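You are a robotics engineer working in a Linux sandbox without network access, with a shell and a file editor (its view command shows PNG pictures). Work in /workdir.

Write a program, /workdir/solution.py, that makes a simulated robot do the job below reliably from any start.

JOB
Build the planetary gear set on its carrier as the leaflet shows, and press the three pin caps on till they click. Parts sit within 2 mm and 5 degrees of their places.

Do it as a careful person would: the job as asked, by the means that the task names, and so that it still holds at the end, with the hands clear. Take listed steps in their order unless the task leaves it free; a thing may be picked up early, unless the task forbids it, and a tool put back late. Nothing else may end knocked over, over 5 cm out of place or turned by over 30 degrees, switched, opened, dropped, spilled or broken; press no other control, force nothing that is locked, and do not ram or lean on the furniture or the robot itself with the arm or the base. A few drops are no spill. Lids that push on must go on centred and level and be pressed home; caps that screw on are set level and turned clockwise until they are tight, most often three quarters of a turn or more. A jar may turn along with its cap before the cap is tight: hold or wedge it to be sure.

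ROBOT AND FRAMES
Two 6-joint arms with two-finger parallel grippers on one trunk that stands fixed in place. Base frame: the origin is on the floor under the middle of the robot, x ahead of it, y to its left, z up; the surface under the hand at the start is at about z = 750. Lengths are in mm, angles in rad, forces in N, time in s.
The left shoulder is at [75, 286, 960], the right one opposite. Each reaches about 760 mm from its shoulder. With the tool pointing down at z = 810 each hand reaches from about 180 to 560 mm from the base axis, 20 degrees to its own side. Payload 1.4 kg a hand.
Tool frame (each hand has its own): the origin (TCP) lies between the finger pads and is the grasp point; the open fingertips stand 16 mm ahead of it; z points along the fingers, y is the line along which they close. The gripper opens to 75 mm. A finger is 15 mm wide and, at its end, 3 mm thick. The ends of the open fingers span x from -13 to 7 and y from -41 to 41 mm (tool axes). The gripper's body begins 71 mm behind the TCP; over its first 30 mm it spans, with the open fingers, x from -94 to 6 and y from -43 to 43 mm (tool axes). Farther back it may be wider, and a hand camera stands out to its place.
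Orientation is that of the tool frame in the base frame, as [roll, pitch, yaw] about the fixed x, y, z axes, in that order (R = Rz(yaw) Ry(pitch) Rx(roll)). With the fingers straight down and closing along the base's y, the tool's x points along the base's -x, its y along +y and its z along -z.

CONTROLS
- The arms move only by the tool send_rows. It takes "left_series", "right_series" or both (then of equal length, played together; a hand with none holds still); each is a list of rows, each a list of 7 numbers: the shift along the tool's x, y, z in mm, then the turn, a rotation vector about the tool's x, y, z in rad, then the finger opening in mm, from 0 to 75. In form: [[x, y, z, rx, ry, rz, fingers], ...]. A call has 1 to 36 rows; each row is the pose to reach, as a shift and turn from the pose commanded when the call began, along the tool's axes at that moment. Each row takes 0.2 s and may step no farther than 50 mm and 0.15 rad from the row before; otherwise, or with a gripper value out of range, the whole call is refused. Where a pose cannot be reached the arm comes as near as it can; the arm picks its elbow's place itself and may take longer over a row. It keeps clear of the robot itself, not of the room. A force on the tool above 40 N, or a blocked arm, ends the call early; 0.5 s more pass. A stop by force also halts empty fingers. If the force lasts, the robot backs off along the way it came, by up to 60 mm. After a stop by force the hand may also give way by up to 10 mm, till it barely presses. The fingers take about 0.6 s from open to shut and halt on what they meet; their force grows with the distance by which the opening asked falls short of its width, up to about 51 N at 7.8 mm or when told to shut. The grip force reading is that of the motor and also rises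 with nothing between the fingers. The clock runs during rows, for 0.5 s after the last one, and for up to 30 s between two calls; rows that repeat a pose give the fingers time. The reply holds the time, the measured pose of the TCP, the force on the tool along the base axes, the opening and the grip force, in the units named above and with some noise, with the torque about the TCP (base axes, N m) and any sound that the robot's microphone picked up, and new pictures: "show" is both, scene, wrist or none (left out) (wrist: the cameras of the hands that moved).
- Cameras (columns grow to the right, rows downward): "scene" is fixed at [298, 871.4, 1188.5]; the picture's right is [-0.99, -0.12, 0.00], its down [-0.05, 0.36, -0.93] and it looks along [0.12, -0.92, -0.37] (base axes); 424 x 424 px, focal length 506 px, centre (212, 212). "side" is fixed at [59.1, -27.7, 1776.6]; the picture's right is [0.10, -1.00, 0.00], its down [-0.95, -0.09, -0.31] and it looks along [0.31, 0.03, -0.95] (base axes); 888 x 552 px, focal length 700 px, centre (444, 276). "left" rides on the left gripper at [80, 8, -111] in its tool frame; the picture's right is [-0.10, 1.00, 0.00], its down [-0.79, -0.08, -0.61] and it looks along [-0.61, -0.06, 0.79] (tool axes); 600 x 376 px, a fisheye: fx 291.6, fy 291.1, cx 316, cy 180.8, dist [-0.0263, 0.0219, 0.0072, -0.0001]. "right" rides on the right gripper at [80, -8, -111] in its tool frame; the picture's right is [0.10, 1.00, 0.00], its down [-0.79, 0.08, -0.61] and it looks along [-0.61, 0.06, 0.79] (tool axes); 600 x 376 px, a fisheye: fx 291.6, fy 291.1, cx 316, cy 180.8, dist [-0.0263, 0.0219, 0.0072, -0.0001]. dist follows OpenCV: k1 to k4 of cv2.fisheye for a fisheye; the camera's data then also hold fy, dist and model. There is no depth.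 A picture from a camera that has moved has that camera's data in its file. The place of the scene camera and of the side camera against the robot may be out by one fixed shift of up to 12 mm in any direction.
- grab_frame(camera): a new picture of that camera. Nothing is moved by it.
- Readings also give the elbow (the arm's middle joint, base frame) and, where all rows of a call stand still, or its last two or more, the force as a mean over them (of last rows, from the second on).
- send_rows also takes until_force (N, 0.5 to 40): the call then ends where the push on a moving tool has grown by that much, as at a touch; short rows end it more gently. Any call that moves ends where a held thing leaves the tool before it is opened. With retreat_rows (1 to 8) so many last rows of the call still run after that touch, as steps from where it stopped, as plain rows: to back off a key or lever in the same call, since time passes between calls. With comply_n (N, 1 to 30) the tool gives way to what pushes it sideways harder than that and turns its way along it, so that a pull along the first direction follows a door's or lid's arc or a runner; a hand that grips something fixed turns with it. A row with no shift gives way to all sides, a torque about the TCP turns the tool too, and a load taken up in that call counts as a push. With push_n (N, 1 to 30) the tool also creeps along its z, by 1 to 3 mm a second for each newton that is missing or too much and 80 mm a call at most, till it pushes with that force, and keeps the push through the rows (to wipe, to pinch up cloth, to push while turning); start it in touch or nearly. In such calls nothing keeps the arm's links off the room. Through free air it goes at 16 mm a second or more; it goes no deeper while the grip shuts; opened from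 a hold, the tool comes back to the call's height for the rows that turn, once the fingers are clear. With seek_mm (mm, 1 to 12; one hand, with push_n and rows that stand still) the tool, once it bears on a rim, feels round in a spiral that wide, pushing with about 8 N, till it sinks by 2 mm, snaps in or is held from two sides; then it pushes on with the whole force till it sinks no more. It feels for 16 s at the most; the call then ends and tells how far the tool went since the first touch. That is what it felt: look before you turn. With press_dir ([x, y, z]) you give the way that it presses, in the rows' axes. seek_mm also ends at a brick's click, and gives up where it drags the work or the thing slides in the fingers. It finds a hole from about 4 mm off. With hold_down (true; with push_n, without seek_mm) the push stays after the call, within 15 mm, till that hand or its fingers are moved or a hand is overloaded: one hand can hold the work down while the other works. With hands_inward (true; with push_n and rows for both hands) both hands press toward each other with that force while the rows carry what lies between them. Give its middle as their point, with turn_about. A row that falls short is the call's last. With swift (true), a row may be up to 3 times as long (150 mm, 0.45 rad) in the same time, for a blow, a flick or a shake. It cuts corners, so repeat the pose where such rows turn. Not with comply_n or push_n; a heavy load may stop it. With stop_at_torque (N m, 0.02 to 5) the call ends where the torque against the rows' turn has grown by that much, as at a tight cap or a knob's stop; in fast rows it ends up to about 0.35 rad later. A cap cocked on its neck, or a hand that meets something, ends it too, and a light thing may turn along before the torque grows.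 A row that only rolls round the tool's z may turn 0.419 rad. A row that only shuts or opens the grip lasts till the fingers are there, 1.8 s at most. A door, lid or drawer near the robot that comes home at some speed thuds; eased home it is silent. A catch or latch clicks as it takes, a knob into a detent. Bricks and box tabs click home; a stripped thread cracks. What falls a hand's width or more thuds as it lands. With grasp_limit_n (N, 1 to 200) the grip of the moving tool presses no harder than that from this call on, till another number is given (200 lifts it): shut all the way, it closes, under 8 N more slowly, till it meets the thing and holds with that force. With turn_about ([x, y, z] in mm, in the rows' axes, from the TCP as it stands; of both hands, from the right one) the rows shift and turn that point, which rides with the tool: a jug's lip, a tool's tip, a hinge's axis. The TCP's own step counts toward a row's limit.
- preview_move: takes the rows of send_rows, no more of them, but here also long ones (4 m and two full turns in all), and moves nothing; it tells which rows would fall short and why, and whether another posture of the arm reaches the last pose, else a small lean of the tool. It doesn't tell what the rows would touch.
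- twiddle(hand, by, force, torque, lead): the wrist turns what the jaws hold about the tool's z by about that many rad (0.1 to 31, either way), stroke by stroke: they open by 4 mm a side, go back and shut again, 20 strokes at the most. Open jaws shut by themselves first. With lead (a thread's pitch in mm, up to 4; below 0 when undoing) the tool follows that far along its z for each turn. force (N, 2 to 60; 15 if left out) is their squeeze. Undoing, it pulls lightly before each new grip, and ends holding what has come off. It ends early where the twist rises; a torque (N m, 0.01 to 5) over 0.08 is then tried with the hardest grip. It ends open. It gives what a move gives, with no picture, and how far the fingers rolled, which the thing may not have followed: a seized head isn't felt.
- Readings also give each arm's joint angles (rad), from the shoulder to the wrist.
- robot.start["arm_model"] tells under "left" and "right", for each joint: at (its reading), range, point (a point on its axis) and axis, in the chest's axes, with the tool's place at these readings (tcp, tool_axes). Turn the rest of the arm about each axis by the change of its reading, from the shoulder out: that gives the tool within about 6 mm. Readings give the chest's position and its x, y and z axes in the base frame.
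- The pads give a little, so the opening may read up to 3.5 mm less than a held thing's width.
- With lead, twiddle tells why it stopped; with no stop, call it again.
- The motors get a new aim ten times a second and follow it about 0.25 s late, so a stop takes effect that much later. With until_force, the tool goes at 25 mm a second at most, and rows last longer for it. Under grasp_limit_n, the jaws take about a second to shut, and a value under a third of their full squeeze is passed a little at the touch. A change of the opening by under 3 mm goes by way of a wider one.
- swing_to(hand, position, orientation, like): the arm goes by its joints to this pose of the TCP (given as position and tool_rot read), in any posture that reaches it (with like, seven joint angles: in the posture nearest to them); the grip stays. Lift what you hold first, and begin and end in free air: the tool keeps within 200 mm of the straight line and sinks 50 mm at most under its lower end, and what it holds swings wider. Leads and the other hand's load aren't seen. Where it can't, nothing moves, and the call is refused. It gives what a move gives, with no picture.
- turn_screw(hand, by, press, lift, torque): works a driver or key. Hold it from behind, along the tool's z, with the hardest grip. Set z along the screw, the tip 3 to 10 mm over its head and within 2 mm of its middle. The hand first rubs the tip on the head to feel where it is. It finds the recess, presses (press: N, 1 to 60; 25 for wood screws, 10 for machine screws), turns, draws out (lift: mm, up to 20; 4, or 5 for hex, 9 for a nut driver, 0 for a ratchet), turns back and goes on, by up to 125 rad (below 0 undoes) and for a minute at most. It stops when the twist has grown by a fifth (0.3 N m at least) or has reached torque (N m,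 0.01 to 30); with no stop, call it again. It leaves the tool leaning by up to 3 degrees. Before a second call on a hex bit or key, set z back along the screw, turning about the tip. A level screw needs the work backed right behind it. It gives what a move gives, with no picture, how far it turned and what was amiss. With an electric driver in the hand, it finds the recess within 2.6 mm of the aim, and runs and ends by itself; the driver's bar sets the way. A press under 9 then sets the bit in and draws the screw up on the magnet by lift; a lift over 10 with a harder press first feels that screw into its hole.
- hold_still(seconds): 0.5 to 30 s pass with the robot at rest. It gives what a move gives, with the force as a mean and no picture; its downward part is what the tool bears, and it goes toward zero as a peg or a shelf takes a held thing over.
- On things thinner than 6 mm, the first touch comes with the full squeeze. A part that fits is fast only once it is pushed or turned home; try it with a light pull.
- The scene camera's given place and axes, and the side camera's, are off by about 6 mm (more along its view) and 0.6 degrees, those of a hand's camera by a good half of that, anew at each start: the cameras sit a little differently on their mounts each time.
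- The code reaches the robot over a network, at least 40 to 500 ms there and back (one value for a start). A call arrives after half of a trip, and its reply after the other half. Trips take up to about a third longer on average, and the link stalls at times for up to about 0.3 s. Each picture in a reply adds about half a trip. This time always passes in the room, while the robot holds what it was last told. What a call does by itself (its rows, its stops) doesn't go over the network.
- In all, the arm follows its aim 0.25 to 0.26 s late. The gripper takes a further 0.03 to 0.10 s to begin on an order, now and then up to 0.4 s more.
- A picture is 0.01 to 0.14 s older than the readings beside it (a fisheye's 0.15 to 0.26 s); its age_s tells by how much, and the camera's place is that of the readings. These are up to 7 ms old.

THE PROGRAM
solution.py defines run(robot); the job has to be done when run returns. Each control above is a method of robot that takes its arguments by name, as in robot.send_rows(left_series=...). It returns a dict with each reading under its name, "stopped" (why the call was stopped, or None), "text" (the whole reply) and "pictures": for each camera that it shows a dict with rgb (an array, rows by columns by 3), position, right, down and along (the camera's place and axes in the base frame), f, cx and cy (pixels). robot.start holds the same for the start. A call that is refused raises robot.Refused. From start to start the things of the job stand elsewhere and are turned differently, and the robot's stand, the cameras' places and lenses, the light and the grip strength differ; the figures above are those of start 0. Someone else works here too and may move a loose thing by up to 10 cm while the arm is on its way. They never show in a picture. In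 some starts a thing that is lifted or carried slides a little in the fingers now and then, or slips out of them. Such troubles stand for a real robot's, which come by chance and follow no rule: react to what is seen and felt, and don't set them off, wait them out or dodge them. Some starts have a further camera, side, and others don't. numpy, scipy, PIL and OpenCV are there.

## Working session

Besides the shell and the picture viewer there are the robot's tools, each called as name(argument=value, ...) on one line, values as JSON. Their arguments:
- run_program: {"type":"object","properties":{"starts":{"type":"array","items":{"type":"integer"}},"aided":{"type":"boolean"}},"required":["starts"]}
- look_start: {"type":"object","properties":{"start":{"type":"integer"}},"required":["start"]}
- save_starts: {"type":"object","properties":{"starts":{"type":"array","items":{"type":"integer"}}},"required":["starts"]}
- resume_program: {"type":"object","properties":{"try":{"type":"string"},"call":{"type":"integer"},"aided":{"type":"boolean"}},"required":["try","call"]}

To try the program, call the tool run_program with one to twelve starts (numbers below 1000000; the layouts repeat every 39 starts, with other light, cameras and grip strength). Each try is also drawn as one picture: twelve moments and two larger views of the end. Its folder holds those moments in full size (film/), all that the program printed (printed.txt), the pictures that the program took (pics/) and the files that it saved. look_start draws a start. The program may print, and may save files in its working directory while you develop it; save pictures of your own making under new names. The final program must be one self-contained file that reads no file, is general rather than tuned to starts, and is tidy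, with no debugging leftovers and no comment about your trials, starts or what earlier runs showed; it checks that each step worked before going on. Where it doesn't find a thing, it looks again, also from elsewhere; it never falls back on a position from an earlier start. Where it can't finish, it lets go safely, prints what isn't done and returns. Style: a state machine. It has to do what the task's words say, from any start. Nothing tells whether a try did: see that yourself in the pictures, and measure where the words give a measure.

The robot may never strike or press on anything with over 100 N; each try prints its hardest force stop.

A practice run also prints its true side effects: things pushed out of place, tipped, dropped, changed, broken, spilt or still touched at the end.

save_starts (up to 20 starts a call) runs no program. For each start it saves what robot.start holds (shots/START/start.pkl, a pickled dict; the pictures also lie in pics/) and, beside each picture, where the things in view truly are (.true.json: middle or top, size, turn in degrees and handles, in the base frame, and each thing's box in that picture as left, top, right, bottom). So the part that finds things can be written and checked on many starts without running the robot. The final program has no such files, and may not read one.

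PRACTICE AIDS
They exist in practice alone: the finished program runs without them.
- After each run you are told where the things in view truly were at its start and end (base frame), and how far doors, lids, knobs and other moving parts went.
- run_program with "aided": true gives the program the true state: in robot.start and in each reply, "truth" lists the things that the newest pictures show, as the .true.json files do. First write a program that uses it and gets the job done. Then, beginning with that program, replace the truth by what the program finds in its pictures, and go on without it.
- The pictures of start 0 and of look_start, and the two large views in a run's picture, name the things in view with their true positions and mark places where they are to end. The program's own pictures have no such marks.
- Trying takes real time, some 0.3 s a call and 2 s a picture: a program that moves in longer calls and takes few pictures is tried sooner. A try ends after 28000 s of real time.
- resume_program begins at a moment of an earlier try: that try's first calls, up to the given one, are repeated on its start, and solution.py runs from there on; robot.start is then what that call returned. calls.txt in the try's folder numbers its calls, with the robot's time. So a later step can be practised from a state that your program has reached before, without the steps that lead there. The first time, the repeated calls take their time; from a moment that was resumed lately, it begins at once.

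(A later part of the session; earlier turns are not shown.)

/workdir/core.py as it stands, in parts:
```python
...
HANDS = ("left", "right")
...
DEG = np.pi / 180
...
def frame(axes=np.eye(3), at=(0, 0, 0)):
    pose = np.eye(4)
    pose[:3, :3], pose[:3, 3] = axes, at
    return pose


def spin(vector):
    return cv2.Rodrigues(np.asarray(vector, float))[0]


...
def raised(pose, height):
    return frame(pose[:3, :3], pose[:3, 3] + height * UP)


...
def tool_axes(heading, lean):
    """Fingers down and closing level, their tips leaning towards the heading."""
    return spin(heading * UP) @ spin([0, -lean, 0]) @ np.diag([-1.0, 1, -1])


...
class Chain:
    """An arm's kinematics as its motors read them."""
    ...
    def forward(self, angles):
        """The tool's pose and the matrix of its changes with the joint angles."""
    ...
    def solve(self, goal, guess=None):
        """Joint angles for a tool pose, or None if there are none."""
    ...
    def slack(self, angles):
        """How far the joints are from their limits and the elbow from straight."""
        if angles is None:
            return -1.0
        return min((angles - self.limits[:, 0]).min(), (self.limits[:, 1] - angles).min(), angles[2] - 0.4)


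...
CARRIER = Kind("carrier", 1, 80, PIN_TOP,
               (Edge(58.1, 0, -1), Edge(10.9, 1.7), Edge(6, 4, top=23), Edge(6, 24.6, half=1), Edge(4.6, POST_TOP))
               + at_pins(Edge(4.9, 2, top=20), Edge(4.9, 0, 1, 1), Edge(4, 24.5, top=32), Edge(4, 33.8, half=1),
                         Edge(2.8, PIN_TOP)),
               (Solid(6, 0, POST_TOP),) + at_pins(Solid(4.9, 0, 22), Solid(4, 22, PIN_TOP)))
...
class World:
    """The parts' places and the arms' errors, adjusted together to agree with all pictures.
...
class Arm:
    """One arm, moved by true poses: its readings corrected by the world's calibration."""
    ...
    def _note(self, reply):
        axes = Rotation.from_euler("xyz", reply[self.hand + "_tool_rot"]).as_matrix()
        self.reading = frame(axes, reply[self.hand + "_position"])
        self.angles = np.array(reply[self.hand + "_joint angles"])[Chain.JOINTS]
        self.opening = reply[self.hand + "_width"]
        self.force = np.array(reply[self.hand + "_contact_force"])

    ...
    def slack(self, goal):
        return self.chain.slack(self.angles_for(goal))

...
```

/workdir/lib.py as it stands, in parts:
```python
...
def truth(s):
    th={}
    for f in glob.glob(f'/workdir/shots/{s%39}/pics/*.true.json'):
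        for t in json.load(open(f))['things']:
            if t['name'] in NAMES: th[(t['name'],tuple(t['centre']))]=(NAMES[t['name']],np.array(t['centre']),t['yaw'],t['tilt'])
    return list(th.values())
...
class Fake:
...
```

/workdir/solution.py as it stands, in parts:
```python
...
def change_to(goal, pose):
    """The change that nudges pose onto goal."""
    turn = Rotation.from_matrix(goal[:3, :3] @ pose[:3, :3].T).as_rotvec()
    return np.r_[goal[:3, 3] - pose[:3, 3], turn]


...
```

```bash
cd /workdir && cat src/40_world.py src/50_arm.py src/debug.py e1.py lib.py
```

```text
# ---------------------------------------------------------------- map and calibration

@dataclass(eq=False)
class Part:
    kind: Kind
    pose: np.ndarray
    belief: float = 0.0     # rises with each sighting, falls when its place is seen empty
    present: bool = True
    trusted: bool = False   # whether the calibration may rest on it

    @property
    def place(self):
        return self.pose[:2, 3]


@dataclass(eq=False)
class Shot:
    """One picture's lines of sight to points of parts."""
    hand: str
    reading: np.ndarray
    effects: np.ndarray     # of the arm's errors on the tool's pose
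    drift: np.ndarray = field(default_factory=lambda: np.zeros(6))
    sights: list = field(default_factory=list)


class World:
    """The parts' places and the arms' errors, adjusted together to agree with all pictures.

    An arm's errors are offsets of its joints, its base and its tool. What these leave
    unexplained in a picture (play, sag) is that picture's drift.
    """
    ERROR_SPREAD = np.r_[np.array([1.5, 1.5, 1.5, 2, 2, 3]) * DEG,
                         spread_of(2, 2, 0.3 * DEG, 0.1 * DEG), spread_of(1.5, 1.5, 0.4 * DEG, 0.4 * DEG)]
    DRIFT_SPREAD = spread_of(1.4, 1.3, 0.35 * DEG, 0.2 * DEG)
    SIGHT_SPREAD = 0.0016

    def __init__(self):
        self.errors = {hand: np.zeros(len(self.ERROR_SPREAD)) for hand in HANDS}
        self.mounts, self.parts, self.shots = {}, [], []

    def of_kind(self, kind):
        return sorted((p for p in self.parts if p.kind is kind and p.present), key=lambda p: -p.belief)

    def tool_pose(self, shot):
        return nudged(shot.reading, shot.effects @ self.errors[shot.hand] + shot.drift)

    def add_sight(self, shot, view, part, pose):
        """Note that the shot shows the part at this pose."""
        if part.kind is CARRIER:
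            points = np.vstack([polar(58, np.arange(6) * np.pi / 3), PINS + PIN_TOP * UP])
        else:
            points = np.array([part.kind.height * UP])
        if part.kind.folds == 3 or part.kind is CARRIER:
            turn = yaw_of(part.pose) - yaw_of(pose)
            pose = pose @ upright([0, 0, 0], turn - wrapped(turn, 2 * np.pi / 3))
        rays = unit(carry(inverse(view.camera) @ pose, points))
        shot.sights += [(part, point, ray) for point, ray in zip(points, rays)]

    def adjust(self, rounds=2):
        """Least squares over all shots, with each shot's drift eliminated on the way."""
        parts = [part for part in self.parts if part.trusted]
        shots = [shot for shot in self.shots if any(part.trusted for part, _, _ in shot.sights)]
        size = len(self.ERROR_SPREAD)
        spread = np.concatenate([self.ERROR_SPREAD] * 2 + [[100, 100, 6 if p.kind is WASHER else 0.01, 1] for p in parts])
        for _ in range(rounds):
            normal = np.diag(spread ** -2.0)
            offsets = [[0, 0, part.pose[2, 3] - rest_height(part.kind), 0] for part in parts]
            pull = -normal @ np.concatenate([self.errors[hand] for hand in HANDS] + offsets)
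            drifts = []
            for shot in shots:
                miss, by_drift, by_rest = self._misses(shot, parts, len(spread))
                inner = np.linalg.inv(by_drift.T @ by_drift + np.diag(self.DRIFT_SPREAD ** -2.0))
                link, own = by_drift.T @ by_rest, -by_drift.T @ miss - shot.drift / self.DRIFT_SPREAD ** 2
                normal += by_rest.T @ by_rest - link.T @ inner @ link
                pull += -by_rest.T @ miss - link.T @ inner @ own
                drifts.append((inner @ own, inner @ link))
            step = np.linalg.solve(normal, pull)
            for shot, (own, link) in zip(shots, drifts):
                shot.drift = shot.drift + own - link @ step
            for index, hand in enumerate(HANDS):
                self.errors[hand] = self.errors[hand] + step[index * size:(index + 1) * size]
            for part, (x, y, z, yaw) in zip(parts, step[2 * size:].reshape(-1, 4)):
                part.pose = nudged(part.pose, np.array([x, y, z, 0, 0, yaw]))

    def _misses(self, shot, parts, unknowns):
        """By how much the shot's lines of sight miss their points, and the slopes of that."""
        tool, size = self.tool_pose(shot), len(self.ERROR_SPREAD)
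        camera = tool @ self.mounts[shot.hand]
        owners, points, rays = zip(*(sight for sight in shot.sights if sight[0].trusted))
        origins = np.array([part.pose[:3, 3] for part in owners])
        points = np.array([carry(part.pose, point) for part, point in zip(owners, points)])
        rays, offsets = np.array(rays) @ camera[:3, :3].T, points - camera[:3, 3]
        across = (np.eye(3) - rays[:, :, None] * rays[:, None]) / (length(offsets) * self.SIGHT_SPREAD)[:, None, None]
        miss = np.einsum("nij,nj->ni", across, offsets)
        if shot.drift.any():
            trust = 1 / np.sqrt(1 + (length(miss) / 3) ** 2)
            across, miss = across * trust[:, None, None], miss * trust[:, None]
        by_drift = -(across @ lever(points - tool[:3, 3])).reshape(-1, 6)
        by_rest = np.zeros((len(by_drift), unknowns))
        first = HANDS.index(shot.hand) * size
        by_rest[:, first:first + size] = by_drift @ shot.effects
        for row, (part, slopes) in enumerate(zip(owners, across @ lever(points - origins))):
            first = 2 * size + 4 * parts.index(part)
            by_rest[3 * row:3 * row + 3, first:first + 4] = slopes[:, [0, 1, 2, 5]]
        return miss.ravel(), by_drift, by_rest


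# ---------------------------------------------------------------- an arm

class Setback(Exception):
    """A step did not work out; it may be tried again."""


class Arm:
    """One arm, moved by true poses: its readings corrected by the world's calibration."""

    def __init__(self, robot, hand, world):
        self.robot, self.hand, self.world = robot, hand, world
        self.chain = Chain(robot.start, hand)
        self.drift = np.zeros(6)
        self._note(robot.start)
        self.aim, self.order = self.reading, self.opening
        lens = robot.start["pictures"][hand]
        axes = Rotation.from_matrix(np.transpose([lens["right"], lens["down"], lens["along"]])).as_matrix()
        self.given_mount = world.mounts[hand] = inverse(self.reading) @ frame(axes, lens["position"])

    def _note(self, reply):
        axes = Rotation.from_euler("xyz", reply[self.hand + "_tool_rot"]).as_matrix()
        self.reading = frame(axes, reply[self.hand + "_position"])
        self.angles = np.array(reply[self.hand + "_joint angles"])[Chain.JOINTS]
        self.opening = reply[self.hand + "_width"]
        self.force = np.array(reply[self.hand + "_contact_force"])

    def effects(self, angles):
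        """How the errors of joints, base and tool change the tool's pose."""
        pose, by_joints = self.chain.forward(angles)
        by_base = np.vstack([lever(pose[:3, 3] - self.chain.base)[0], np.eye(6)[3:]])
        return np.hstack([by_joints, by_base, np.kron(np.eye(2), pose[:3, :3])])

    def error(self, angles):
        return self.effects(angles) @ self.world.errors[self.hand] + self.drift

    @property
    def pose(self):
        return nudged(self.reading, self.error(self.angles))

    def angles_for(self, goal):
        """The joint readings at which the tool is truly at goal, or None."""
        angles = self.chain.solve(goal)
        for _ in range(2):
            if angles is not None:
                angles = self.chain.solve(nudged(goal, -self.error(angles)), angles)
        return angles

    def slack(self, goal):
        return self.chain.slack(self.angles_for(goal))

    def reading_for(self, goal):
        angles = self.angles_for(goal)
        if angles is None:
            raise Setback("a pose is out of reach")
        return self.chain.forward(angles)[0]

    def send(self, aims, **options):
        """Play these commanded poses, one to a row, and return the last reply."""
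        for first in range(0, len(aims), 36):
            batch = aims[first:first + 36]
            moves = [change_to(inverse(self.aim) @ aim, np.eye(4)) for aim in batch]
            reply = self.robot.send_rows(**{self.hand + "_series": [[*map(float, move), float(self.order)] for move in moves]},
                                         **options)
            self._note(reply)
            self.aim = batch[-1]
            if reply["stopped"] or "now the measured" in reply["text"] or "out of reach" in reply["text"]:
                self.aim = self.reading
                break
        return reply

    def line_to(self, aim, pace):
        change = change_to(aim, self.aim)
        count = int(max(length(change[:3]) / pace, length(change[3:]) / 0.1)) + 1
        return [nudged(self.aim, change * k / count) for k in range(1, count + 1)]

    def move(self, goal, pace=20):
        """Go straight to a pose."""
        return self.send(self.line_to(self.reading_for(goal), pace))

    def shift(self, offset, pace=10, **options):
        """Go straight by an offset, keeping whatever the command leads the tool by."""
        return self.send(self.line_to(nudged(self.aim, np.r_[offset, 0, 0, 0]), pace), **options)

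    def settle(self, goal, within=0.6, turn=0.5 * DEG, tries=6):
        """Work against the joints' friction until the tool is at goal."""
        wanted = self.reading_for(goal)
        for _ in range(tries):
            miss = change_to(wanted, self.reading)
            if length(miss[:2]) < within and abs(miss[2]) < 2 * within and length(miss[3:]) < turn:
                return
            self.send(self.line_to(nudged(self.aim, 0.9 * miss), 10))

    def travel(self, goal, height, pace=35):
        """Go to a pose by way of the given height, swinging by the joints up there."""
        self.drift = np.zeros(6)
        start = self.pose
        stops = [self.angles_for(raised(pose, max(0.0, height - pose[2, 3]))) for pose in (start, goal)]
        stops = [self.chain.solve(self.aim, self.angles), *stops, self.angles_for(goal)]
        if any(angles is None for angles in stops):
            raise Setback("the way is out of reach")
        aims = []
        for leg, (a, b) in enumerate(zip(stops, stops[1:])):
            ends = [self.chain.forward(angles)[0] for angles in (a, b)]
            fine = [self.chain.forward(a + (b - a) * t)[0] if leg == 1 else nudged(ends[0], t * change_to(ends[1], ends[0]))
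                    for t in np.linspace(0, 1, 61)]
            if leg == 1:
                floor = np.linspace(ends[0][2, 3], ends[1][2, 3], 61)
                fine = [raised(pose, max(0.0, z - pose[2, 3])) for pose, z in zip(fine, floor)]
            steps = np.array([change_to(q, p) for p, q in zip(fine, fine[1:])])
            cost = np.r_[0, np.cumsum(np.maximum(length(steps[:, :3]) / pace, length(steps[:, 3:]) / 0.1))]
            if cost[-1] > 0.02:
                marks = np.linspace(0, cost[-1], int(cost[-1]) + 2)[1:]
                aims += [fine[min(k, 60)] for k in np.searchsorted(cost, marks - 1e-9)]
        reply = self.send(aims or [self.aim])
        if length(self.pose[:3, 3] - goal[:3, 3]) > 25:
            raise Setback("the arm did not get there")
        return reply

    def grip(self, opening, **options):
        self.order = float(np.clip(opening, 0, FULL_OPEN))
        return self.send([self.aim] * 2, **options)

    def look(self):
        """A new picture, and the shot that its sightings go into."""
        return self.view_of(self.send([self.aim], show="wrist")["pictures"][self.hand])

    def view_of(self, picture):
        axes = Rotation.from_matrix(np.transpose([picture["right"], picture["down"], picture["along"]])).as_matrix()
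        self.reading = frame(axes, picture["position"]) @ inverse(self.given_mount)
        shot = Shot(self.hand, self.reading, self.effects(self.angles))
        return View(picture, self.pose, self.world.mounts[self.hand], self.opening), shot


# ---- development hooks
import pickle, time
LOG = []
class Spy:
    def __init__(s, r): s.r = r; s.start = r.start; s.Refused = r.Refused; s.n = 0
    def __getattr__(s, name):
        f = getattr(s.r, name)
        def call(**kw):
            o = f(**kw); s.n += 1
            LOG.append(dict(name=name, kw=kw, o=o, n=s.n))
            extra = [l for l in o.get('text', '').split('\n') if not l.startswith(('time:', 'left_', 'right_', 'chest', 'left joints', 'right joints')) and l.strip()]
            if extra: print('   [%d]' % s.n, {k: v for k, v in kw.items() if 'series' not in k}, ' | '.join(extra)[:400])
            return o
        return call
def save(**kw): pickle.dump(dict(LOG=LOG, **kw), open('log.pkl', 'wb'))
np.set_printoptions(precision=2, suppress=True, linewidth=170)
def run(robot):
    robot=Spy(robot);W=World();A={h:Arm(robot,h,W) for h in HANDS};S=[]
    def cam(h,at,heading,lean):
        R=tool_axes(heading*DEG,lean*DEG);return frame(R,np.array(at)-R@W.mounts[h][:3,3])
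    def park(h):
        s=1 if h=='left' else -1
        A[h].travel(frame(tool_axes(s*30*DEG,10*DEG),[280,s*420,1000]),980)
    def shot(h,T,tag):
        a=A[h]
        if a.slack(T)<.03: print('skip',h,tag,T[:3,3],a.angles_for(T));return
        a.travel(T,880);v,sh=a.look();S.append((h,tag,len(LOG)-1));print(h,tag,T[:3,3],a.pose[:3,3]-T[:3,3],a.angles)
    park('right')
    for h in HANDS:
        c=None;s=1 if h=='left' else -1
        for at in ([300,65,1080],[300,0,1060],[260,130,1080],[340,100,1080]):
            T=cam(h,at,-s*20,8)
            if A[h].slack(T)<.03: print('no',h,at,A[h].angles_for(T));continue
            A[h].travel(T,950);v,sh=A[h].look();S.append((h,'find',len(LOG)-1))
            f=detect(TopView(v,[420,65],170),[CARRIER]);print(h,at,[(x.pose[:3,3],x.support) for k,x in f])
            if f: c=f[0][1].pose[:3,3];break
        if c is None: c=np.array([420,65,780.])
        d=c-A[h].chain.base;b=np.arctan2(d[1],d[0])/DEG
        for dh,lean,dist in ((0,10,200),(45,10,200),(-45,10,200),(30,30,200),(-30,30,200),(0,20,160),(80,5,220),(-80,5,220)):
            off=(lean+17)*DEG
            shot(h,cam(h,c-polar(dist*np.sin(off),(b+dh)*DEG,-dist*np.cos(off)),b+dh,lean),'dance')
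        for y in ((60,240,420) if h=='left' else (0,-160,-330)):
            for x,lean in ((150,0),(255,0),(350,8),(395,25)):
                shot(h,cam(h,[x,y,1000],0,lean),'survey')
        park(h)
    save(S=S,start=robot.start)
import glob,pickle,json,time,sys
from mont import mont
_src=''.join(open(f).read() for f in sorted(glob.glob('/workdir/src/[0-9]*.py')))
open('/workdir/core.py','w').write(_src)
from core import *
np.set_printoptions(precision=2,suppress=True,linewidth=170)
NAMES={'pinion washer':WASHER,'needle bearing':BEARING,'planet pinion':PLANET,'sun pinion':SUN,'ring gear':RING,'carrier spider':SPIDER,'pin cap':CAP,'planet carrier':CARRIER}
def truth(s):
    th={}
    for f in glob.glob(f'/workdir/shots/{s%39}/pics/*.true.json'):
        for t in json.load(open(f))['things']:
            if t['name'] in NAMES: th[(t['name'],tuple(t['centre']))]=(NAMES[t['name']],np.array(t['centre']),t['yaw'],t['tilt'])
    return list(th.values())
def rawview(o,h):
    j=o['pictures'][h];T=frame(Rotation.from_euler('xyz',o[h+'_tool_rot']).as_matrix(),o[h+'_position'])
    C=frame(Rotation.from_matrix(np.array([j['right'],j['down'],j['along']]).T).as_matrix(),j['position'])
    return View(j,T,inverse(T)@C,o[h+'_width'])
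def draw(view,items,scale=2,gamma=.65,crop=None):
    im=np.clip(255*(view.rgb[...,::-1]/255)**gamma,0,255).astype(np.uint8)
    im=cv2.resize(im,None,fx=scale,fy=scale,interpolation=cv2.INTER_CUBIC)
    for it in items:
        shape,pose=it[:2];txt=it[2] if len(it)>2 else ''
        p=trace_edges(view,shape.edges,shape.solids,pose)[0]
        for u in view.project(carry(pose,p)):
            u=np.round((u+.5)*scale-.5).astype(int);cv2.circle(im,tuple(map(int,u)),1 if scale>3 else 0,(255,0,255),-1)
        u=view.project(pose[:3,3])*scale
        if txt: cv2.putText(im,txt,(int(u[0])+12,int(u[1])),0,.4,(0,255,255))
    if crop: im=im[crop[1]*scale:crop[3]*scale,crop[0]*scale:crop[2]*scale]
    return np.ascontiguousarray(im)
class Fake:
    def __init__(s,st): s.start=st
def replay(run):
    D=pickle.load(open(f'runs/{run}/log.pkl','rb'));W=World();A={h:Arm(Fake(D['start']),h,W) for h in HANDS}
    def view(h,i):
        o=D['LOG'][i]['o'];A[h]._note(o);return A[h].view_of(o['pictures'][h])
    return D,W,A,view
```

View /workdir/start0/pics/000_side.png

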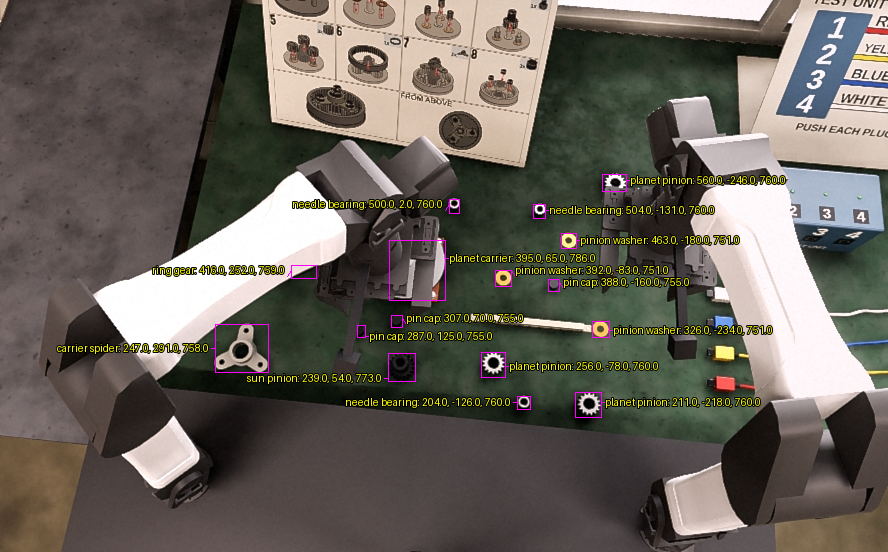

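View /workdir/start0/pics/000_left.png

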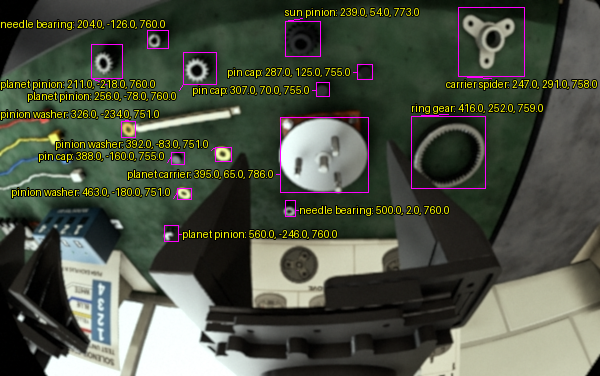

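```bash
cd /workdir && cat mont.py && ls v | head -80 && ls runs && ls shots/0 shots/0/pics && python3 -c "
import json
d=json.load(open('shots/0/pics/'+[f for f in __import__('os').listdir('shots/0/pics') if 'side.true' in f][0]))
for t in d['things']: print(t)
print([k for k in d])
"
```

```text
import cv2,numpy as np,sys
def mont(files,out,cols=2,scale=1.0,rot=False,crop=None,label=True):
    im=[]
    for f in files:
        i=cv2.imread(f) if isinstance(f,str) else f
        if crop: i=i[crop[1]:crop[3],crop[0]:crop[2]]
        if rot: i=i[::-1,::-1]
        i=cv2.resize(np.ascontiguousarray(i),None,fx=scale,fy=scale,interpolation=cv2.INTER_CUBIC if scale>=1 else cv2.INTER_AREA)
        if label and isinstance(f,str): cv2.putText(i,f.split('/')[-1][:-4],(3,14),0,0.5,(0,255,255),1)
        im.append(i)
    h=max(i.shape[0] for i in im);w=max(i.shape[1] for i in im)
    im=[cv2.copyMakeBorder(i,0,h-i.shape[0],0,w-i.shape[1],0) for i in im]
    while len(im)%cols: im.append(np.zeros_like(im[0]))
    cv2.imwrite(out,np.vstack([np.hstack(im[i:i+cols]) for i in range(0,len(im),cols)]))
2.png
9.png
a.png
b.png
m0.png
m1.png
m2.png
003_start0
004_start11
005_start11
006_start2
006_start9
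shots/0:
pics
start.pkl

shots/0/pics:
000_left.json
000_left.png
000_left.true.json
000_right.json
000_right.png
000_right.true.json
000_scene.json
000_scene.png
000_scene.true.json
000_side.json
000_side.png
000_side.true.json
{'name': 'pinion washer', 'centre': [392.0, -83.0, 751.0], 'size': [24.0, 24.0, 2.0], 'yaw': -99.0, 'tilt': 0, 'foot_top_z': [750.0, 752.0], 'box': [495, 270, 511, 286]}
{'name': 'needle bearing', 'centre': [504.0, -131.0, 760.0], 'size': [16.0, 16.0, 20.0], 'yaw': -38.0, 'tilt': 0, 'foot_top_z': [750.0, 770.0], 'box': [533, 204, 545, 218]}
{'name': 'planet pinion', 'centre': [560.0, -246.0, 760.0], 'size': [33.0, 33.0, 20.0], 'yaw': -79.0, 'tilt': 0, 'foot_top_z': [750.0, 770.0], 'box': [602, 174, 626, 191]}
{'name': 'pinion washer', 'centre': [463.0, -180.0, 751.0], 'size': [24.0, 24.0, 2.0], 'yaw': -120.0, 'tilt': 0, 'foot_top_z': [750.0, 752.0], 'box': [561, 233, 576, 248]}
{'name': 'needle bearing', 'centre': [204.0, -126.0, 760.0], 'size': [16.0, 16.0, 20.0], 'yaw': -5.0, 'tilt': 0, 'foot_top_z': [750.0, 770.0], 'box': [517, 396, 530, 409]}
{'name': 'planet pinion', 'centre': [211.0, -218.0, 760.0], 'size': [33.0, 33.0, 20.0], 'yaw': -166.0, 'tilt': 0, 'foot_top_z': [750.0, 770.0], 'box': [575, 392, 601, 417]}
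{'name': 'pinion washer', 'centre': [326.0, -234.0, 751.0], 'size': [24.0, 24.0, 2.0], 'yaw': -86.0, 'tilt': 0, 'foot_top_z': [750.0, 752.0], 'box': [592, 321, 609, 337]}
{'name': 'needle bearing', 'centre': [500.0, 2.0, 760.0], 'size': [16.0, 16.0, 20.0], 'yaw': 76.0, 'tilt': 0, 'foot_top_z': [750.0, 770.0], 'box': [449, 199, 459, 213]}
{'name': 'planet pinion', 'centre': [256.0, -78.0, 760.0], 'size': [33.0, 33.0, 20.0], 'yaw': -106.0, 'tilt': 0, 'foot_top_z': [750.0, 770.0], 'box': [481, 352, 505, 377]}
{'name': 'sun pinion', 'centre': [239.0, 54.0, 773.0], 'size': [40.0, 39.0, 46.0], 'yaw': -108.0, 'tilt': 0, 'foot_top_z': [750.0, 796.0], 'box': [388, 353, 415, 381]}
{'name': 'ring gear', 'centre': [416.0, 252.0, 759.0], 'size': [114.0, 114.0, 19.0], 'yaw': 133.0, 'tilt': 0, 'foot_top_z': [750.0, 769.0], 'box': [291, 265, 316, 278]}
{'name': 'carrier spider', 'centre': [247.0, 291.0, 758.0], 'size': [71.0, 78.0, 16.0], 'yaw': 2.0, 'tilt': 0, 'foot_top_z': [750.0, 766.0], 'box': [215, 324, 268, 372]}
{'name': 'pin cap', 'centre': [388.0, -160.0, 755.0], 'size': [16.0, 16.0, 11.0], 'yaw': 136.0, 'tilt': 0, 'foot_top_z': [750.0, 761.0], 'box': [548, 279, 559, 291]}
{'name': 'pin cap', 'centre': [307.0, 70.0, 755.0], 'size': [16.0, 16.0, 11.0], 'yaw': -159.0, 'tilt': 0, 'foot_top_z': [750.0, 761.0], 'box': [391, 315, 402, 327]}
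{'name': 'pin cap', 'centre': [287.0, 125.0, 755.0], 'size': [16.0, 16.0, 11.0], 'yaw': -6.0, 'tilt': 0, 'foot_top_z': [750.0, 761.0], 'box': [357, 325, 365, 337]}
{'name': 'planet carrier', 'centre': [395.0, 65.0, 786.0], 'size': [116.0, 116.0, 57.0], 'yaw': -90.0, 'tilt': 0, 'foot_top_z': [758.0, 815.0], 'box': [389, 240, 445, 300]}
['time_s', 'things']
```

```bash
cd /workdir && cat > /tmp/a.py <<'E'
from lib import *
st=pickle.load(open('shots/0/start.pkl','rb'))
c=Chain(st,'left');print(c.limits, c.points, c.axes, c.home)
print(st.keys())
# reach vs relative heading and lean
for lean in (-30,-20,-10,0,10,20,30,40):
    row=[]
    for dh in (0,30,60,80,90,100,110,120,150,180):
        ok=[]
        for r in range(150,720,10):
            T=frame(tool_axes(dh*DEG,lean*DEG),c.base*[1,1,0]+[r,0,800])
            if c.slack(c.solve(T))>.05 and c.slack(c.solve(raised(T,70)))>.05: ok.append(r)
        row.append('%3d-%3d'%(min(ok),max(ok)) if ok else '   -   ')
    print('%4d'%lean,' '.join(row))
for s in range(39):
    t=truth(s);cc=[x[1] for x in t if x[0] is CARRIER]
    print(s,cc[0][:2] if cc else None,len(t),end=' | ')
E
python3 - < /tmp/a.py; cat runs/006_start2/calls.txt | head -8; ls runs/006_start2
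```

```text
[[-2.58  3.02]
 [-1.54  2.06]
 [ 0.03  3.05]
 [-1.54  1.54]
 [ 0.03  3.11]
 [-2.06  2.06]] [[  60.   300.   919.1]
 [  74.7  286.4  960. ]
 [ 122.2  242.4 1215.9]
 [ 307.1   71.3 1226.8]
 [ 336.2   44.4 1152.9]
 [ 307.4   71.3 1117.5]] [[ 0.    0.   -1.  ]
 [ 0.68  0.73  0.  ]
 [ 0.68  0.73  0.  ]
 [ 0.68  0.73  0.  ]
 [ 0.73 -0.68  0.  ]
 [-0.   -0.    1.  ]] [0.75 0.25 1.52 1.37 1.57 0.74]
dict_keys(['stopped', 'text', 'time', 'left_position', 'left_tool_rot', 'left_contact_force', 'left_torque', 'left_width', 'left_grasp_force', 'left_joint angles', 'left_elbow', 'right_position', 'right_tool_rot', 'right_contact_force', 'right_torque', 'right_width', 'right_grasp_force', 'right_joint angles', 'right_elbow', 'chest position', 'chest axes', 'pictures', 'arm_model'])
 -30 150-280 150-300 150-370 150-440    -       -       -       -       -       -   
 -20 150-340 150-360 150-420 150-460    -       -       -       -       -       -   
 -10 150-400 150-420 150-450 150-480    -       -       -       -       -       -   
   0 150-460 150-460 150-480 150-490 150-500    -       -       -       -       -   
  10 150-500 150-500 150-500 150-500 150-500    -       -       -       -       -   
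  20 150-550 150-540 150-520 150-510 150-500    -       -       -       -       -   
  30 170-590 150-580 150-550 150-520 150-490    -       -       -       -       -   
  40 230-630 200-620 150-570 150-520 210-480    -       -       -       -       -   
0 [395.  65.] 16 | 1 [495. 165.] 16 | 2 [395.  65.] 16 | 3 None 15 | 4 [445.  65.] 16 | 5 None 15 | 6 [445.  15.] 16 | 7 [445. 165.] 16 | 8 [495.  65.] 16 | 9 None 15 | 10 None 15 | 11 [395.  15.] 16 | 12 [495.  15.] 16 | 13 [445. -35.] 16 | 14 [395. 115.] 16 | 15 None 15 | 16 [445.  65.] 16 | 17 [445.  15.] 16 | 18 [395. 115.] 16 | 19 [395.  15.] 16 | 20 [445. 115.] 16 | 21 [445.  15.] 16 | 22 None 15 | 23 [445.  15.] 16 | 24 [445. 165.] 16 | 25 [445.  65.] 16 | 26 [445. 115.] 16 | 27 [495.  15.] 16 | 28 [495.  65.] 16 | 29 [345. -35.] 16 | 30 [495.  65.] 16 | 31 None 15 | 32 None 15 | 33 None 15 | 34 [495. 115.] 16 | 35 [495.  15.] 16 | 36 None 15 | 37 [395. 115.] 16 | 38 None 15 | 1 2.2 s send_rows
2 3.7 s send_rows
3 4.6 s send_rows
4 6.3 s send_rows
5 7.2 s send_rows
6 9.4 s send_rows
7 10.3 s send_rows
8 13.1 s send_rows
calls.txt
film
film.png
log.pkl
pics
printed.txt
solution.py
```

```bash
cd /workdir && cat > /tmp/a.py <<'E'
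from lib import *
for run in ('006_start9','006_start2','005_start11'):
    D=pickle.load(open(f'runs/{run}/log.pkl','rb'))
    if 'start' not in D: print(D.keys());D['start']=pickle.load(open('shots/11/start.pkl','rb'))
    W=World();A={h:Arm(Fake(D['start']),h,W) for h in HANDS}
    R={h:[] for h in HANDS}
    for e in D['LOG']:
        if e['name']!='send_rows':continue
        for h in HANDS:
            rows=e['kw'].get(h+'_series')
            if not rows: continue
            a=A[h];aims=[a.aim@frame(spin(r[3:6]),r[:3]) for r in rows];prev=a.aim
            a._note(e['o']);a.aim=aims[-1]
            if e['o']['stopped'] or 'measured' in e['o']['text']: a.aim=a.reading;continue
            qa=a.chain.solve(a.aim,a.angles);q=a.chain.solve(a.reading,a.angles)
            if qa is None or q is None: continue
            qs=[a.chain.solve(x,qa) for x in ([prev]+aims)[-4:]]
            if any(x is None for x in qs): continue
            d=qs[-1]-qs[0]
            if np.abs(d).max()<1e-3: continue
            J=a.chain.forward(q)[1]
            R[h].append((qa-q,d,q,J[2],np.abs(q-a.angles).max()))
    for h in HANDS:
        if len(R[h])<8: continue
        L,d,q,Jz,mx=[np.array(x) for x in zip(*R[h])]
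        print(run,h,len(L),mx.max())
        for j in range(6):
            m=np.abs(d[:,j])>.02
            if m.sum()<5: print('  ',j,'few');continue
            X=np.c_[np.sign(d[m,j]),Jz[m,j]/500,np.ones(m.sum())];c=np.linalg.lstsq(X,L[m,j]*1e3,rcond=None)[0]
            print('  ',j,m.sum(),c,'res %.2f'%(L[m,j]*1e3-X@c).std(),' pos',np.sum(d[m,j]>0))
E
python3 - < /tmp/a.py
```

```text
006_start9 left 21 0.0038300366914705286
   0 14 [ 3.12  0.   -0.68] res 4.94  pos 4
   1 16 [ 5.12 -2.85 -3.93] res 5.89  pos 10
   2 21 [  2.22 -17.45  -5.17] res 7.39  pos 10
   3 20 [ 4.8  -8.46 -2.78] res 5.89  pos 9
   4 14 [5.23 7.58 0.21] res 2.40  pos 8
   5 21 [   5.27 3045.65    0.3 ] res 4.56  pos 8
006_start9 right 15 0.0032513343542296402
   0 10 [2.73 0.   0.46] res 2.81  pos 4
   1 13 [7.73 4.82 5.27] res 6.51  pos 8
   2 14 [  7.87 -38.75 -23.5 ] res 10.28  pos 7
   3 13 [ 3.09 45.85  0.59] res 6.61  pos 6
   4 6 [  5.93 -24.53   0.3 ] res 2.23  pos 3
   5 13 [   3.67 -728.64   -0.85] res 3.20  pos 5
006_start2 left 22 0.0029306505818924578
   0 14 [ 4.47  0.   -2.02] res 4.88  pos 4
   1 17 [ 9.41 31.25 19.3 ] res 6.17  pos 12
   2 22 [5.24 3.55 0.33] res 10.93  pos 11
   3 22 [ 0.26 29.19  0.5 ] res 7.19  pos 10
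   4 14 [ 3.22 11.51  0.34] res 2.68  pos 8
   5 22 [    4.73 -1155.26    -1.32] res 4.64  pos 8
006_start2 right 15 0.0034189351610218743
   0 11 [2.7  0.   0.19] res 3.18  pos 4
   1 13 [  4.18 -15.24 -10.03] res 5.09  pos 8
   2 14 [ 2.9  46.47 23.91] res 7.33  pos 7
   3 12 [ 0.29 22.33 -1.31] res 7.04  pos 5
   4 6 [ 4.13 59.17  0.72] res 3.58  pos 3
   5 13 [   4.21 2387.72    2.52] res 3.25  pos 4Traceback (most recent call last):
  File "<stdin>", line 4, in <module>
AttributeError: 'list' object has no attribute 'keys'
```

```bash
cd /workdir && cat > /tmp/a.py <<'E'
from lib import *
np.set_printoptions(precision=1,suppress=True,linewidth=190,formatter={'float':lambda x:'%6.1f'%x})
for run in ('006_start2',):
    D=pickle.load(open(f'runs/{run}/log.pkl','rb'))
    W=World();A={h:Arm(Fake(D['start']),h,W) for h in HANDS}
    for e in D['LOG'][:44]:
        if e['name']!='send_rows':continue
        for h in HANDS:
            rows=e['kw'].get(h+'_series')
            if not rows: continue
            a=A[h];aims=[a.aim@frame(spin(r[3:6]),r[:3]) for r in rows];prev=a.aim
            a._note(e['o']);a.aim=aims[-1]
            qa=a.chain.solve(a.aim,a.angles);q=a.chain.solve(a.reading,a.angles)
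            qs=[a.chain.solve(x,qa) for x in ([prev]+aims)[-2:]]
            print(h[0],len(rows),'lead',(qa-q)*1e3,'lastmove',(qs[-1]-qs[0])*1e3,'xyz',change_to(a.aim,a.reading)[:3])
E
python3 - < /tmp/a.py; sed -n 1,200p runs/005_start11/solution.py | tail -60
```

```text
r 8 lead [   3.1  -12.0    5.2    1.3   -2.6    5.1] lastmove [-112.8  -25.0   17.8  -12.4    0.9  -51.6] xyz [  -1.0    2.2    1.5]
l 4 lead [   4.1   -7.0   12.1   -0.9    4.7   -5.1] lastmove [  37.8  112.3 -166.2   21.3   10.7  -50.4] xyz [  -2.2    0.8   -0.0]
l 1 lead [   4.6   -6.2   10.2    0.8    6.7   -4.6] lastmove [   0.0    0.0    0.0    0.0    0.0    0.0] xyz [  -2.2    0.9    0.1]
l 4 lead [   0.4  -11.5   14.5   -8.9   -0.2   -1.3] lastmove [ -18.7 -108.1  166.4  -58.2   -0.4  -21.1] xyz [  -1.2    0.7    0.3]
l 1 lead [   0.2  -10.1    9.7   -6.5    0.0   -1.6] lastmove [   0.0    0.0    0.0    0.0    0.0    0.0] xyz [  -0.7    0.5    1.0]
l 6 lead [   3.7   12.0   -1.6   -2.1   -4.7   -5.1] lastmove [  -0.0   16.8   43.3  -60.1    0.0   -0.0] xyz [  -1.3   -1.6   -4.4]
l 1 lead [   3.7   11.2   -5.6    2.8   -4.3   -3.1] lastmove [   0.0    0.0    0.0    0.0    0.0    0.0] xyz [  -1.2   -1.7   -3.1]
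l 10 lead [   0.5    2.9    3.9   -2.9    4.9    4.3] lastmove [   0.0   16.4   43.7  -60.1    0.0    0.0] xyz [  -0.3    0.8   -2.2]
l 1 lead [   0.2    2.4    2.3   -0.8    4.9    3.9] lastmove [   0.0    0.0    0.0    0.0    0.0    0.0] xyz [  -0.2    0.9   -1.6]
l 18 lead [  -0.2    7.6    0.7    2.0   -6.4   -6.6] lastmove [   0.0   17.7   42.7  -60.4    0.0    0.0] xyz [  -1.4    0.2   -3.2]
l 1 lead [  -0.9    7.8    0.7    1.9   -6.5   -7.3] lastmove [   0.0    0.0    0.0    0.0    0.0    0.0] xyz [  -1.2    0.4   -3.3]
l 16 lead [   2.2    8.5    0.7    0.4    8.0    4.5] lastmove [  -0.0   32.8   43.0  -75.8   -0.0   -0.0] xyz [  -0.6    0.9   -3.2]
l 1 lead [   2.9    8.9    0.5    0.3    8.2    5.1] lastmove [   0.0    0.0    0.0    0.0    0.0    0.0] xyz [  -0.7    0.7   -3.3]
l 13 lead [  -5.2    3.8    0.2   -1.5   -7.2   -3.9] lastmove [   0.0   33.8   43.3  -77.1    0.0    0.0] xyz [   0.5    0.8   -1.2]
l 1 lead [  -5.6    4.4   -0.6   -0.6   -8.2   -6.1] lastmove [   0.0    0.0    0.0    0.0    0.0    0.0] xyz [   0.6    0.8   -1.2]
l 9 lead [   3.0    9.1   -0.3   -1.8    1.6    3.0] lastmove [  -0.0   38.5   46.1  -84.6    0.0   -0.0] xyz [  -1.2   -0.6   -3.5]
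l 1 lead [   2.6    9.2   -1.4   -0.8    2.8    3.5] lastmove [   0.0    0.0    0.0    0.0    0.0    0.0] xyz [  -0.9   -0.4   -3.3]
l 17 lead [  -3.8    7.2   -6.9    1.1    2.7    6.5] lastmove [  -6.5    9.6  -15.7   28.3    5.4   86.6] xyz [   2.3    0.9   -1.3]
l 1 lead [  -3.1    7.7   -6.6    2.5    1.2    2.4] lastmove [   0.0    0.0    0.0    0.0    0.0    0.0] xyz [   1.5    0.8   -1.5]
l 9 lead [  -0.2   -7.3    5.5   -2.2   -0.8  -10.8] lastmove [  37.5  -40.7   57.7  -14.1   -9.7  -53.0] xyz [  -0.5    1.0    0.9]
l 1 lead [   0.3   -3.9   -2.0    3.3    0.5   -8.3] lastmove [   0.0    0.0    0.0    0.0    0.0    0.0] xyz [   0.1    0.3    1.6]
l 5 lead [  -7.0    5.7   -7.9    6.4   -2.8   -6.4] lastmove [ -46.3   64.4  -94.1   28.9   -0.1  -48.5] xyz [   1.8    1.6   -0.0]
l 1 lead [  -7.0    6.6   -8.6    8.4   -3.1   -6.4] lastmove [   0.0    0.0    0.0    0.0    0.0    0.0] xyz [   1.5    1.8   -0.1]
l 5 lead [ -10.8   -8.7   24.1  -13.7    4.0   -9.0] lastmove [ -29.7   70.3 -133.0   34.4   17.3  -31.1] xyz [   1.5    6.1   -2.2]
l 1 lead [  -7.8  -10.2   26.2  -14.7   -0.5   -9.2] lastmove [   0.0    0.0    0.0    0.0    0.0    0.0] xyz [   0.2    4.4   -2.0]
l 4 lead [  -5.5    6.8  -21.8    7.7    2.2   -8.0] lastmove [  -9.7   -5.6  -13.5  -68.2   47.4  -22.8] xyz [   3.7    1.9    2.9]
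l 1 lead [  -4.6    8.2  -18.7    5.8    2.6   -8.4] lastmove [   0.0    0.0    0.0    0.0    0.0    0.0] xyz [   3.3    1.7    1.4]
l 11 lead [  -5.2   -8.8   -0.8   12.3   -4.6   -4.6] lastmove [ -18.9  -77.2  117.8   -9.1  -17.7  -15.8] xyz [  -1.8    1.0    2.2]
l 1 lead [  -7.0   -6.2   -3.9   10.6   -5.0   -5.4] lastmove [   0.0    0.0    0.0    0.0    0.0    0.0] xyz [  -0.5    0.9    2.3]
l 5 lead [  -7.9    9.4  -19.2   15.2   -7.9   -7.3] lastmove [ -25.9   92.7 -103.5   10.6   -1.2  -25.8] xyz [   2.2    0.8    2.0]
l 1 lead [  -8.1    8.8  -17.9   14.6   -7.9   -7.5] lastmove [   0.0    0.0    0.0    0.0    0.0    0.0] xyz [   2.0    0.9    1.9]
l 5 lead [  -7.5   10.2  -21.0   14.2   -0.3   -8.9] lastmove [ -13.0   67.1 -112.9   12.7    3.9  -13.5] xyz [   2.5    2.9    1.4]
l 1 lead [  -6.3    8.0  -16.4   14.1    1.5   -7.7] lastmove [   0.0    0.0    0.0    0.0    0.0    0.0] xyz [   1.3    2.9    1.1]
l 4 lead [  -8.1   -8.8   -0.4   -9.9    3.7   -7.2] lastmove [  -4.9   -3.5  -20.1  -72.9   14.8   -9.8] xyz [   3.3    4.2    4.6]
l 1 lead [  -5.3   -7.6    1.0   -7.2    5.3   -6.1] lastmove [   0.0    0.0    0.0    0.0    0.0    0.0] xyz [   2.1    3.3    3.5]
l 12 lead [   1.8   10.3   -0.1   -3.1   -2.6    1.4] lastmove [ -64.8  -55.8   84.8   12.7   -6.2  -63.5] xyz [   0.5   -0.7   -2.0]
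l 1 lead [   1.9    9.2    0.7   -3.8   -3.1    1.4] lastmove [   0.0    0.0    0.0    0.0    0.0    0.0] xyz [   0.5   -0.8   -2.0]
l 5 lead [  -2.0    8.7   -3.0    0.2   -1.7   -2.4] lastmove [  34.1   84.6  -94.5   11.3   -0.8   33.9] xyz [   0.2    0.5   -1.8]
l 1 lead [  -2.3    9.1   -3.5    2.3   -1.1   -0.7] lastmove [   0.0    0.0    0.0    0.0    0.0    0.0] xyz [  -0.2    0.5   -1.7]
l 5 lead [   7.9   13.7  -20.5    8.0    0.4   11.3] lastmove [  16.5   66.5 -111.0   12.7   -9.6   17.3] xyz [   3.8   -2.6   -0.2]
l 1 lead [   7.6   11.9  -18.5    6.6   -2.1   11.0] lastmove [   0.0    0.0    0.0    0.0    0.0    0.0] xyz [   3.8   -2.9   -0.0]
l 4 lead [   8.0   -2.0   -9.1   -5.8    0.1    9.4] lastmove [   6.4   -1.6  -21.5  -73.0  -24.1   14.3] xyz [   4.5   -3.0    4.1]
l 1 lead [   6.9   -0.3  -11.4   -3.1    0.1    8.3] lastmove [   0.0    0.0    0.0    0.0    0.0    0.0] xyz [   4.3   -2.5    3.9]
l 9 lead [ -18.0   -7.9   19.7   -8.3   -0.4  -10.9] lastmove [ -31.4  -83.1   89.3   24.9   14.9   35.4] xyz [  -4.7    3.1   -3.1]
LOG=[]
def Rdown(yaw=0,pitch=0,roll=0):
    return Ro.from_euler('z',yaw).as_matrix()@Ro.from_euler('y',-pitch).as_matrix()@Ro.from_euler('x',roll).as_matrix()@np.diag([-1.,1,-1])
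class Arm:
    def __init__(s,robot,h):
        s.r=robot;s.h=h;st=robot.start
        s.p=np.array(st[h+'_position']);s.R=Ro.from_euler('xyz',st[h+'_tool_rot']).as_matrix();s.w=st[h+'_width']
    def rows(s,rows,tag='',**kw):
        o=s.r.send_rows(**{s.h+'_series':[[float(x) for x in r] for r in rows]},**kw)
        r=rows[-1]; s.p=s.p+s.R@np.array(r[:3]); s.R=s.R@Ro.from_rotvec(r[3:6]).as_matrix(); s.w=r[6]
        Rm=Ro.from_euler('xyz',o[s.h+'_tool_rot']).as_matrix()
        if 'now the measured' in o['text'] or 'out of reach' in o['text']: s.p=np.array(o[s.h+'_position']);s.R=Rm;print('RESYNC',o['text'][-300:])
        print(len(LOG),tag,s.h,'cmd',s.p,'err',np.round(o[s.h+'_position']-s.p,1),np.round(np.degrees(Ro.from_matrix(Rm@s.R.T).as_rotvec()),2),'F',o[s.h+'_contact_force'],'w',o[s.h+'_width'],o[s.h+'_grasp_force'],o['stopped'])
        LOG.append(dict(h=s.h,p=s.p.copy(),R=s.R.copy(),o=o,tag=tag))
        return o
    def go(s,p,R=None,w=None,step=30,hold=1,**kw):
        R=s.R if R is None else R; w=s.w if w is None else w
        d=s.R.T@(np.array(p)-s.p); rv=Ro.from_matrix(s.R.T@R).as_rotvec()
        n=int(max(1,np.ceil(np.linalg.norm(d)/step),np.ceil(np.linalg.norm(rv)/.12)))
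        rows=[[*(d*k/n),*(rv*k/n),w] for k in range(1,n+1)]
        rows+=[rows[-1]]*hold
        return s.rows(rows,**kw)
    def cam(s,c,R,**kw):
        return s.go(np.array(c)-R@np.array([80,8 if s.h=='left' else -8,-111.]),R,**kw)
def save(): pickle.dump(LOG,open('log.pkl','wb'))
def run(robot):
    t0=time.time()
    L=Arm(robot,'left');Rr=Arm(robot,'right')
    S=dict(show='wrist')
    Rr.go([300,-400,1000],Rdown())
    R=Rdown(-.6,.15);P=np.array([400,10,850.])
    L.go(P+[0,0,60],R); L.go(P,R,**S,tag='p0')
    for k in range(3):
        o=robot.hold_still(seconds=2); print(o['left_position'],o['left_tool_rot'],o['left_contact_force'])
    for ax in range(3):
        e=np.eye(3)[ax]
        for k,d in enumerate(list(range(1,9))+list(range(7,-9,-1))+list(range(-7,1))):
            L.go(P+e*d*1.25,R,tag=f'ax{ax}',**(S if k%2 else {}))
    rng=np.random.default_rng(1)
    for k in range(8):
        d=rng.normal(size=3)*15
        L.go(P+d,R); L.go(P,R,hold=3,tag='ret',**S)
    for k in range(6):
        d=rng.normal(size=3)*15
        L.go(P+d,R); L.go(P,R)
        rows=[]
        for i in range(16):
            a=(1-i/16)*(-1)**i; rows.append([5*a,5*a,5*a,0.01*a,0.01*a,0.01*a,75])
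        L.rows(rows+[[0,0,0,0,0,0,75]]*2,tag='dither',**S)
    for w in (75,50,30,16,0):
        L.go([430,15,900],Rdown(0,0.6),w=w,hold=5,**S,tag='fingers')
    L.go([430,15,900],Rdown(0,0.2),w=75,hold=3)
    for name,c,h in (('bear',(453,122),20),('spider',(458,248),16),('sun',(298,291),46),('ring',(241,6),19)):
        yaw=-.3 if name in('bear','spider') else -1.3
        u=np.array([np.cos(yaw),np.sin(yaw),0]);c=np.array([*c,750.])
        R=Rdown(yaw,.55)
        L.cam(c+[0,0,200]-u*50,R); L.cam(c+[0,0,h+80 if name!='sun' else 100]-u*65,R,**S,tag=name); L.cam(c+[0,0,200]-u*50,R)
        R=Rdown(yaw,0.1)
        L.cam(c+[0,0,220]-u*50,R); L.cam(c+[0,0,145]-u*(45 if name!='ring' else 65),R,**S,tag=name); L.cam(c+[0,0,220]-u*50,R)
    save(); print('real',time.time()-t0)
```

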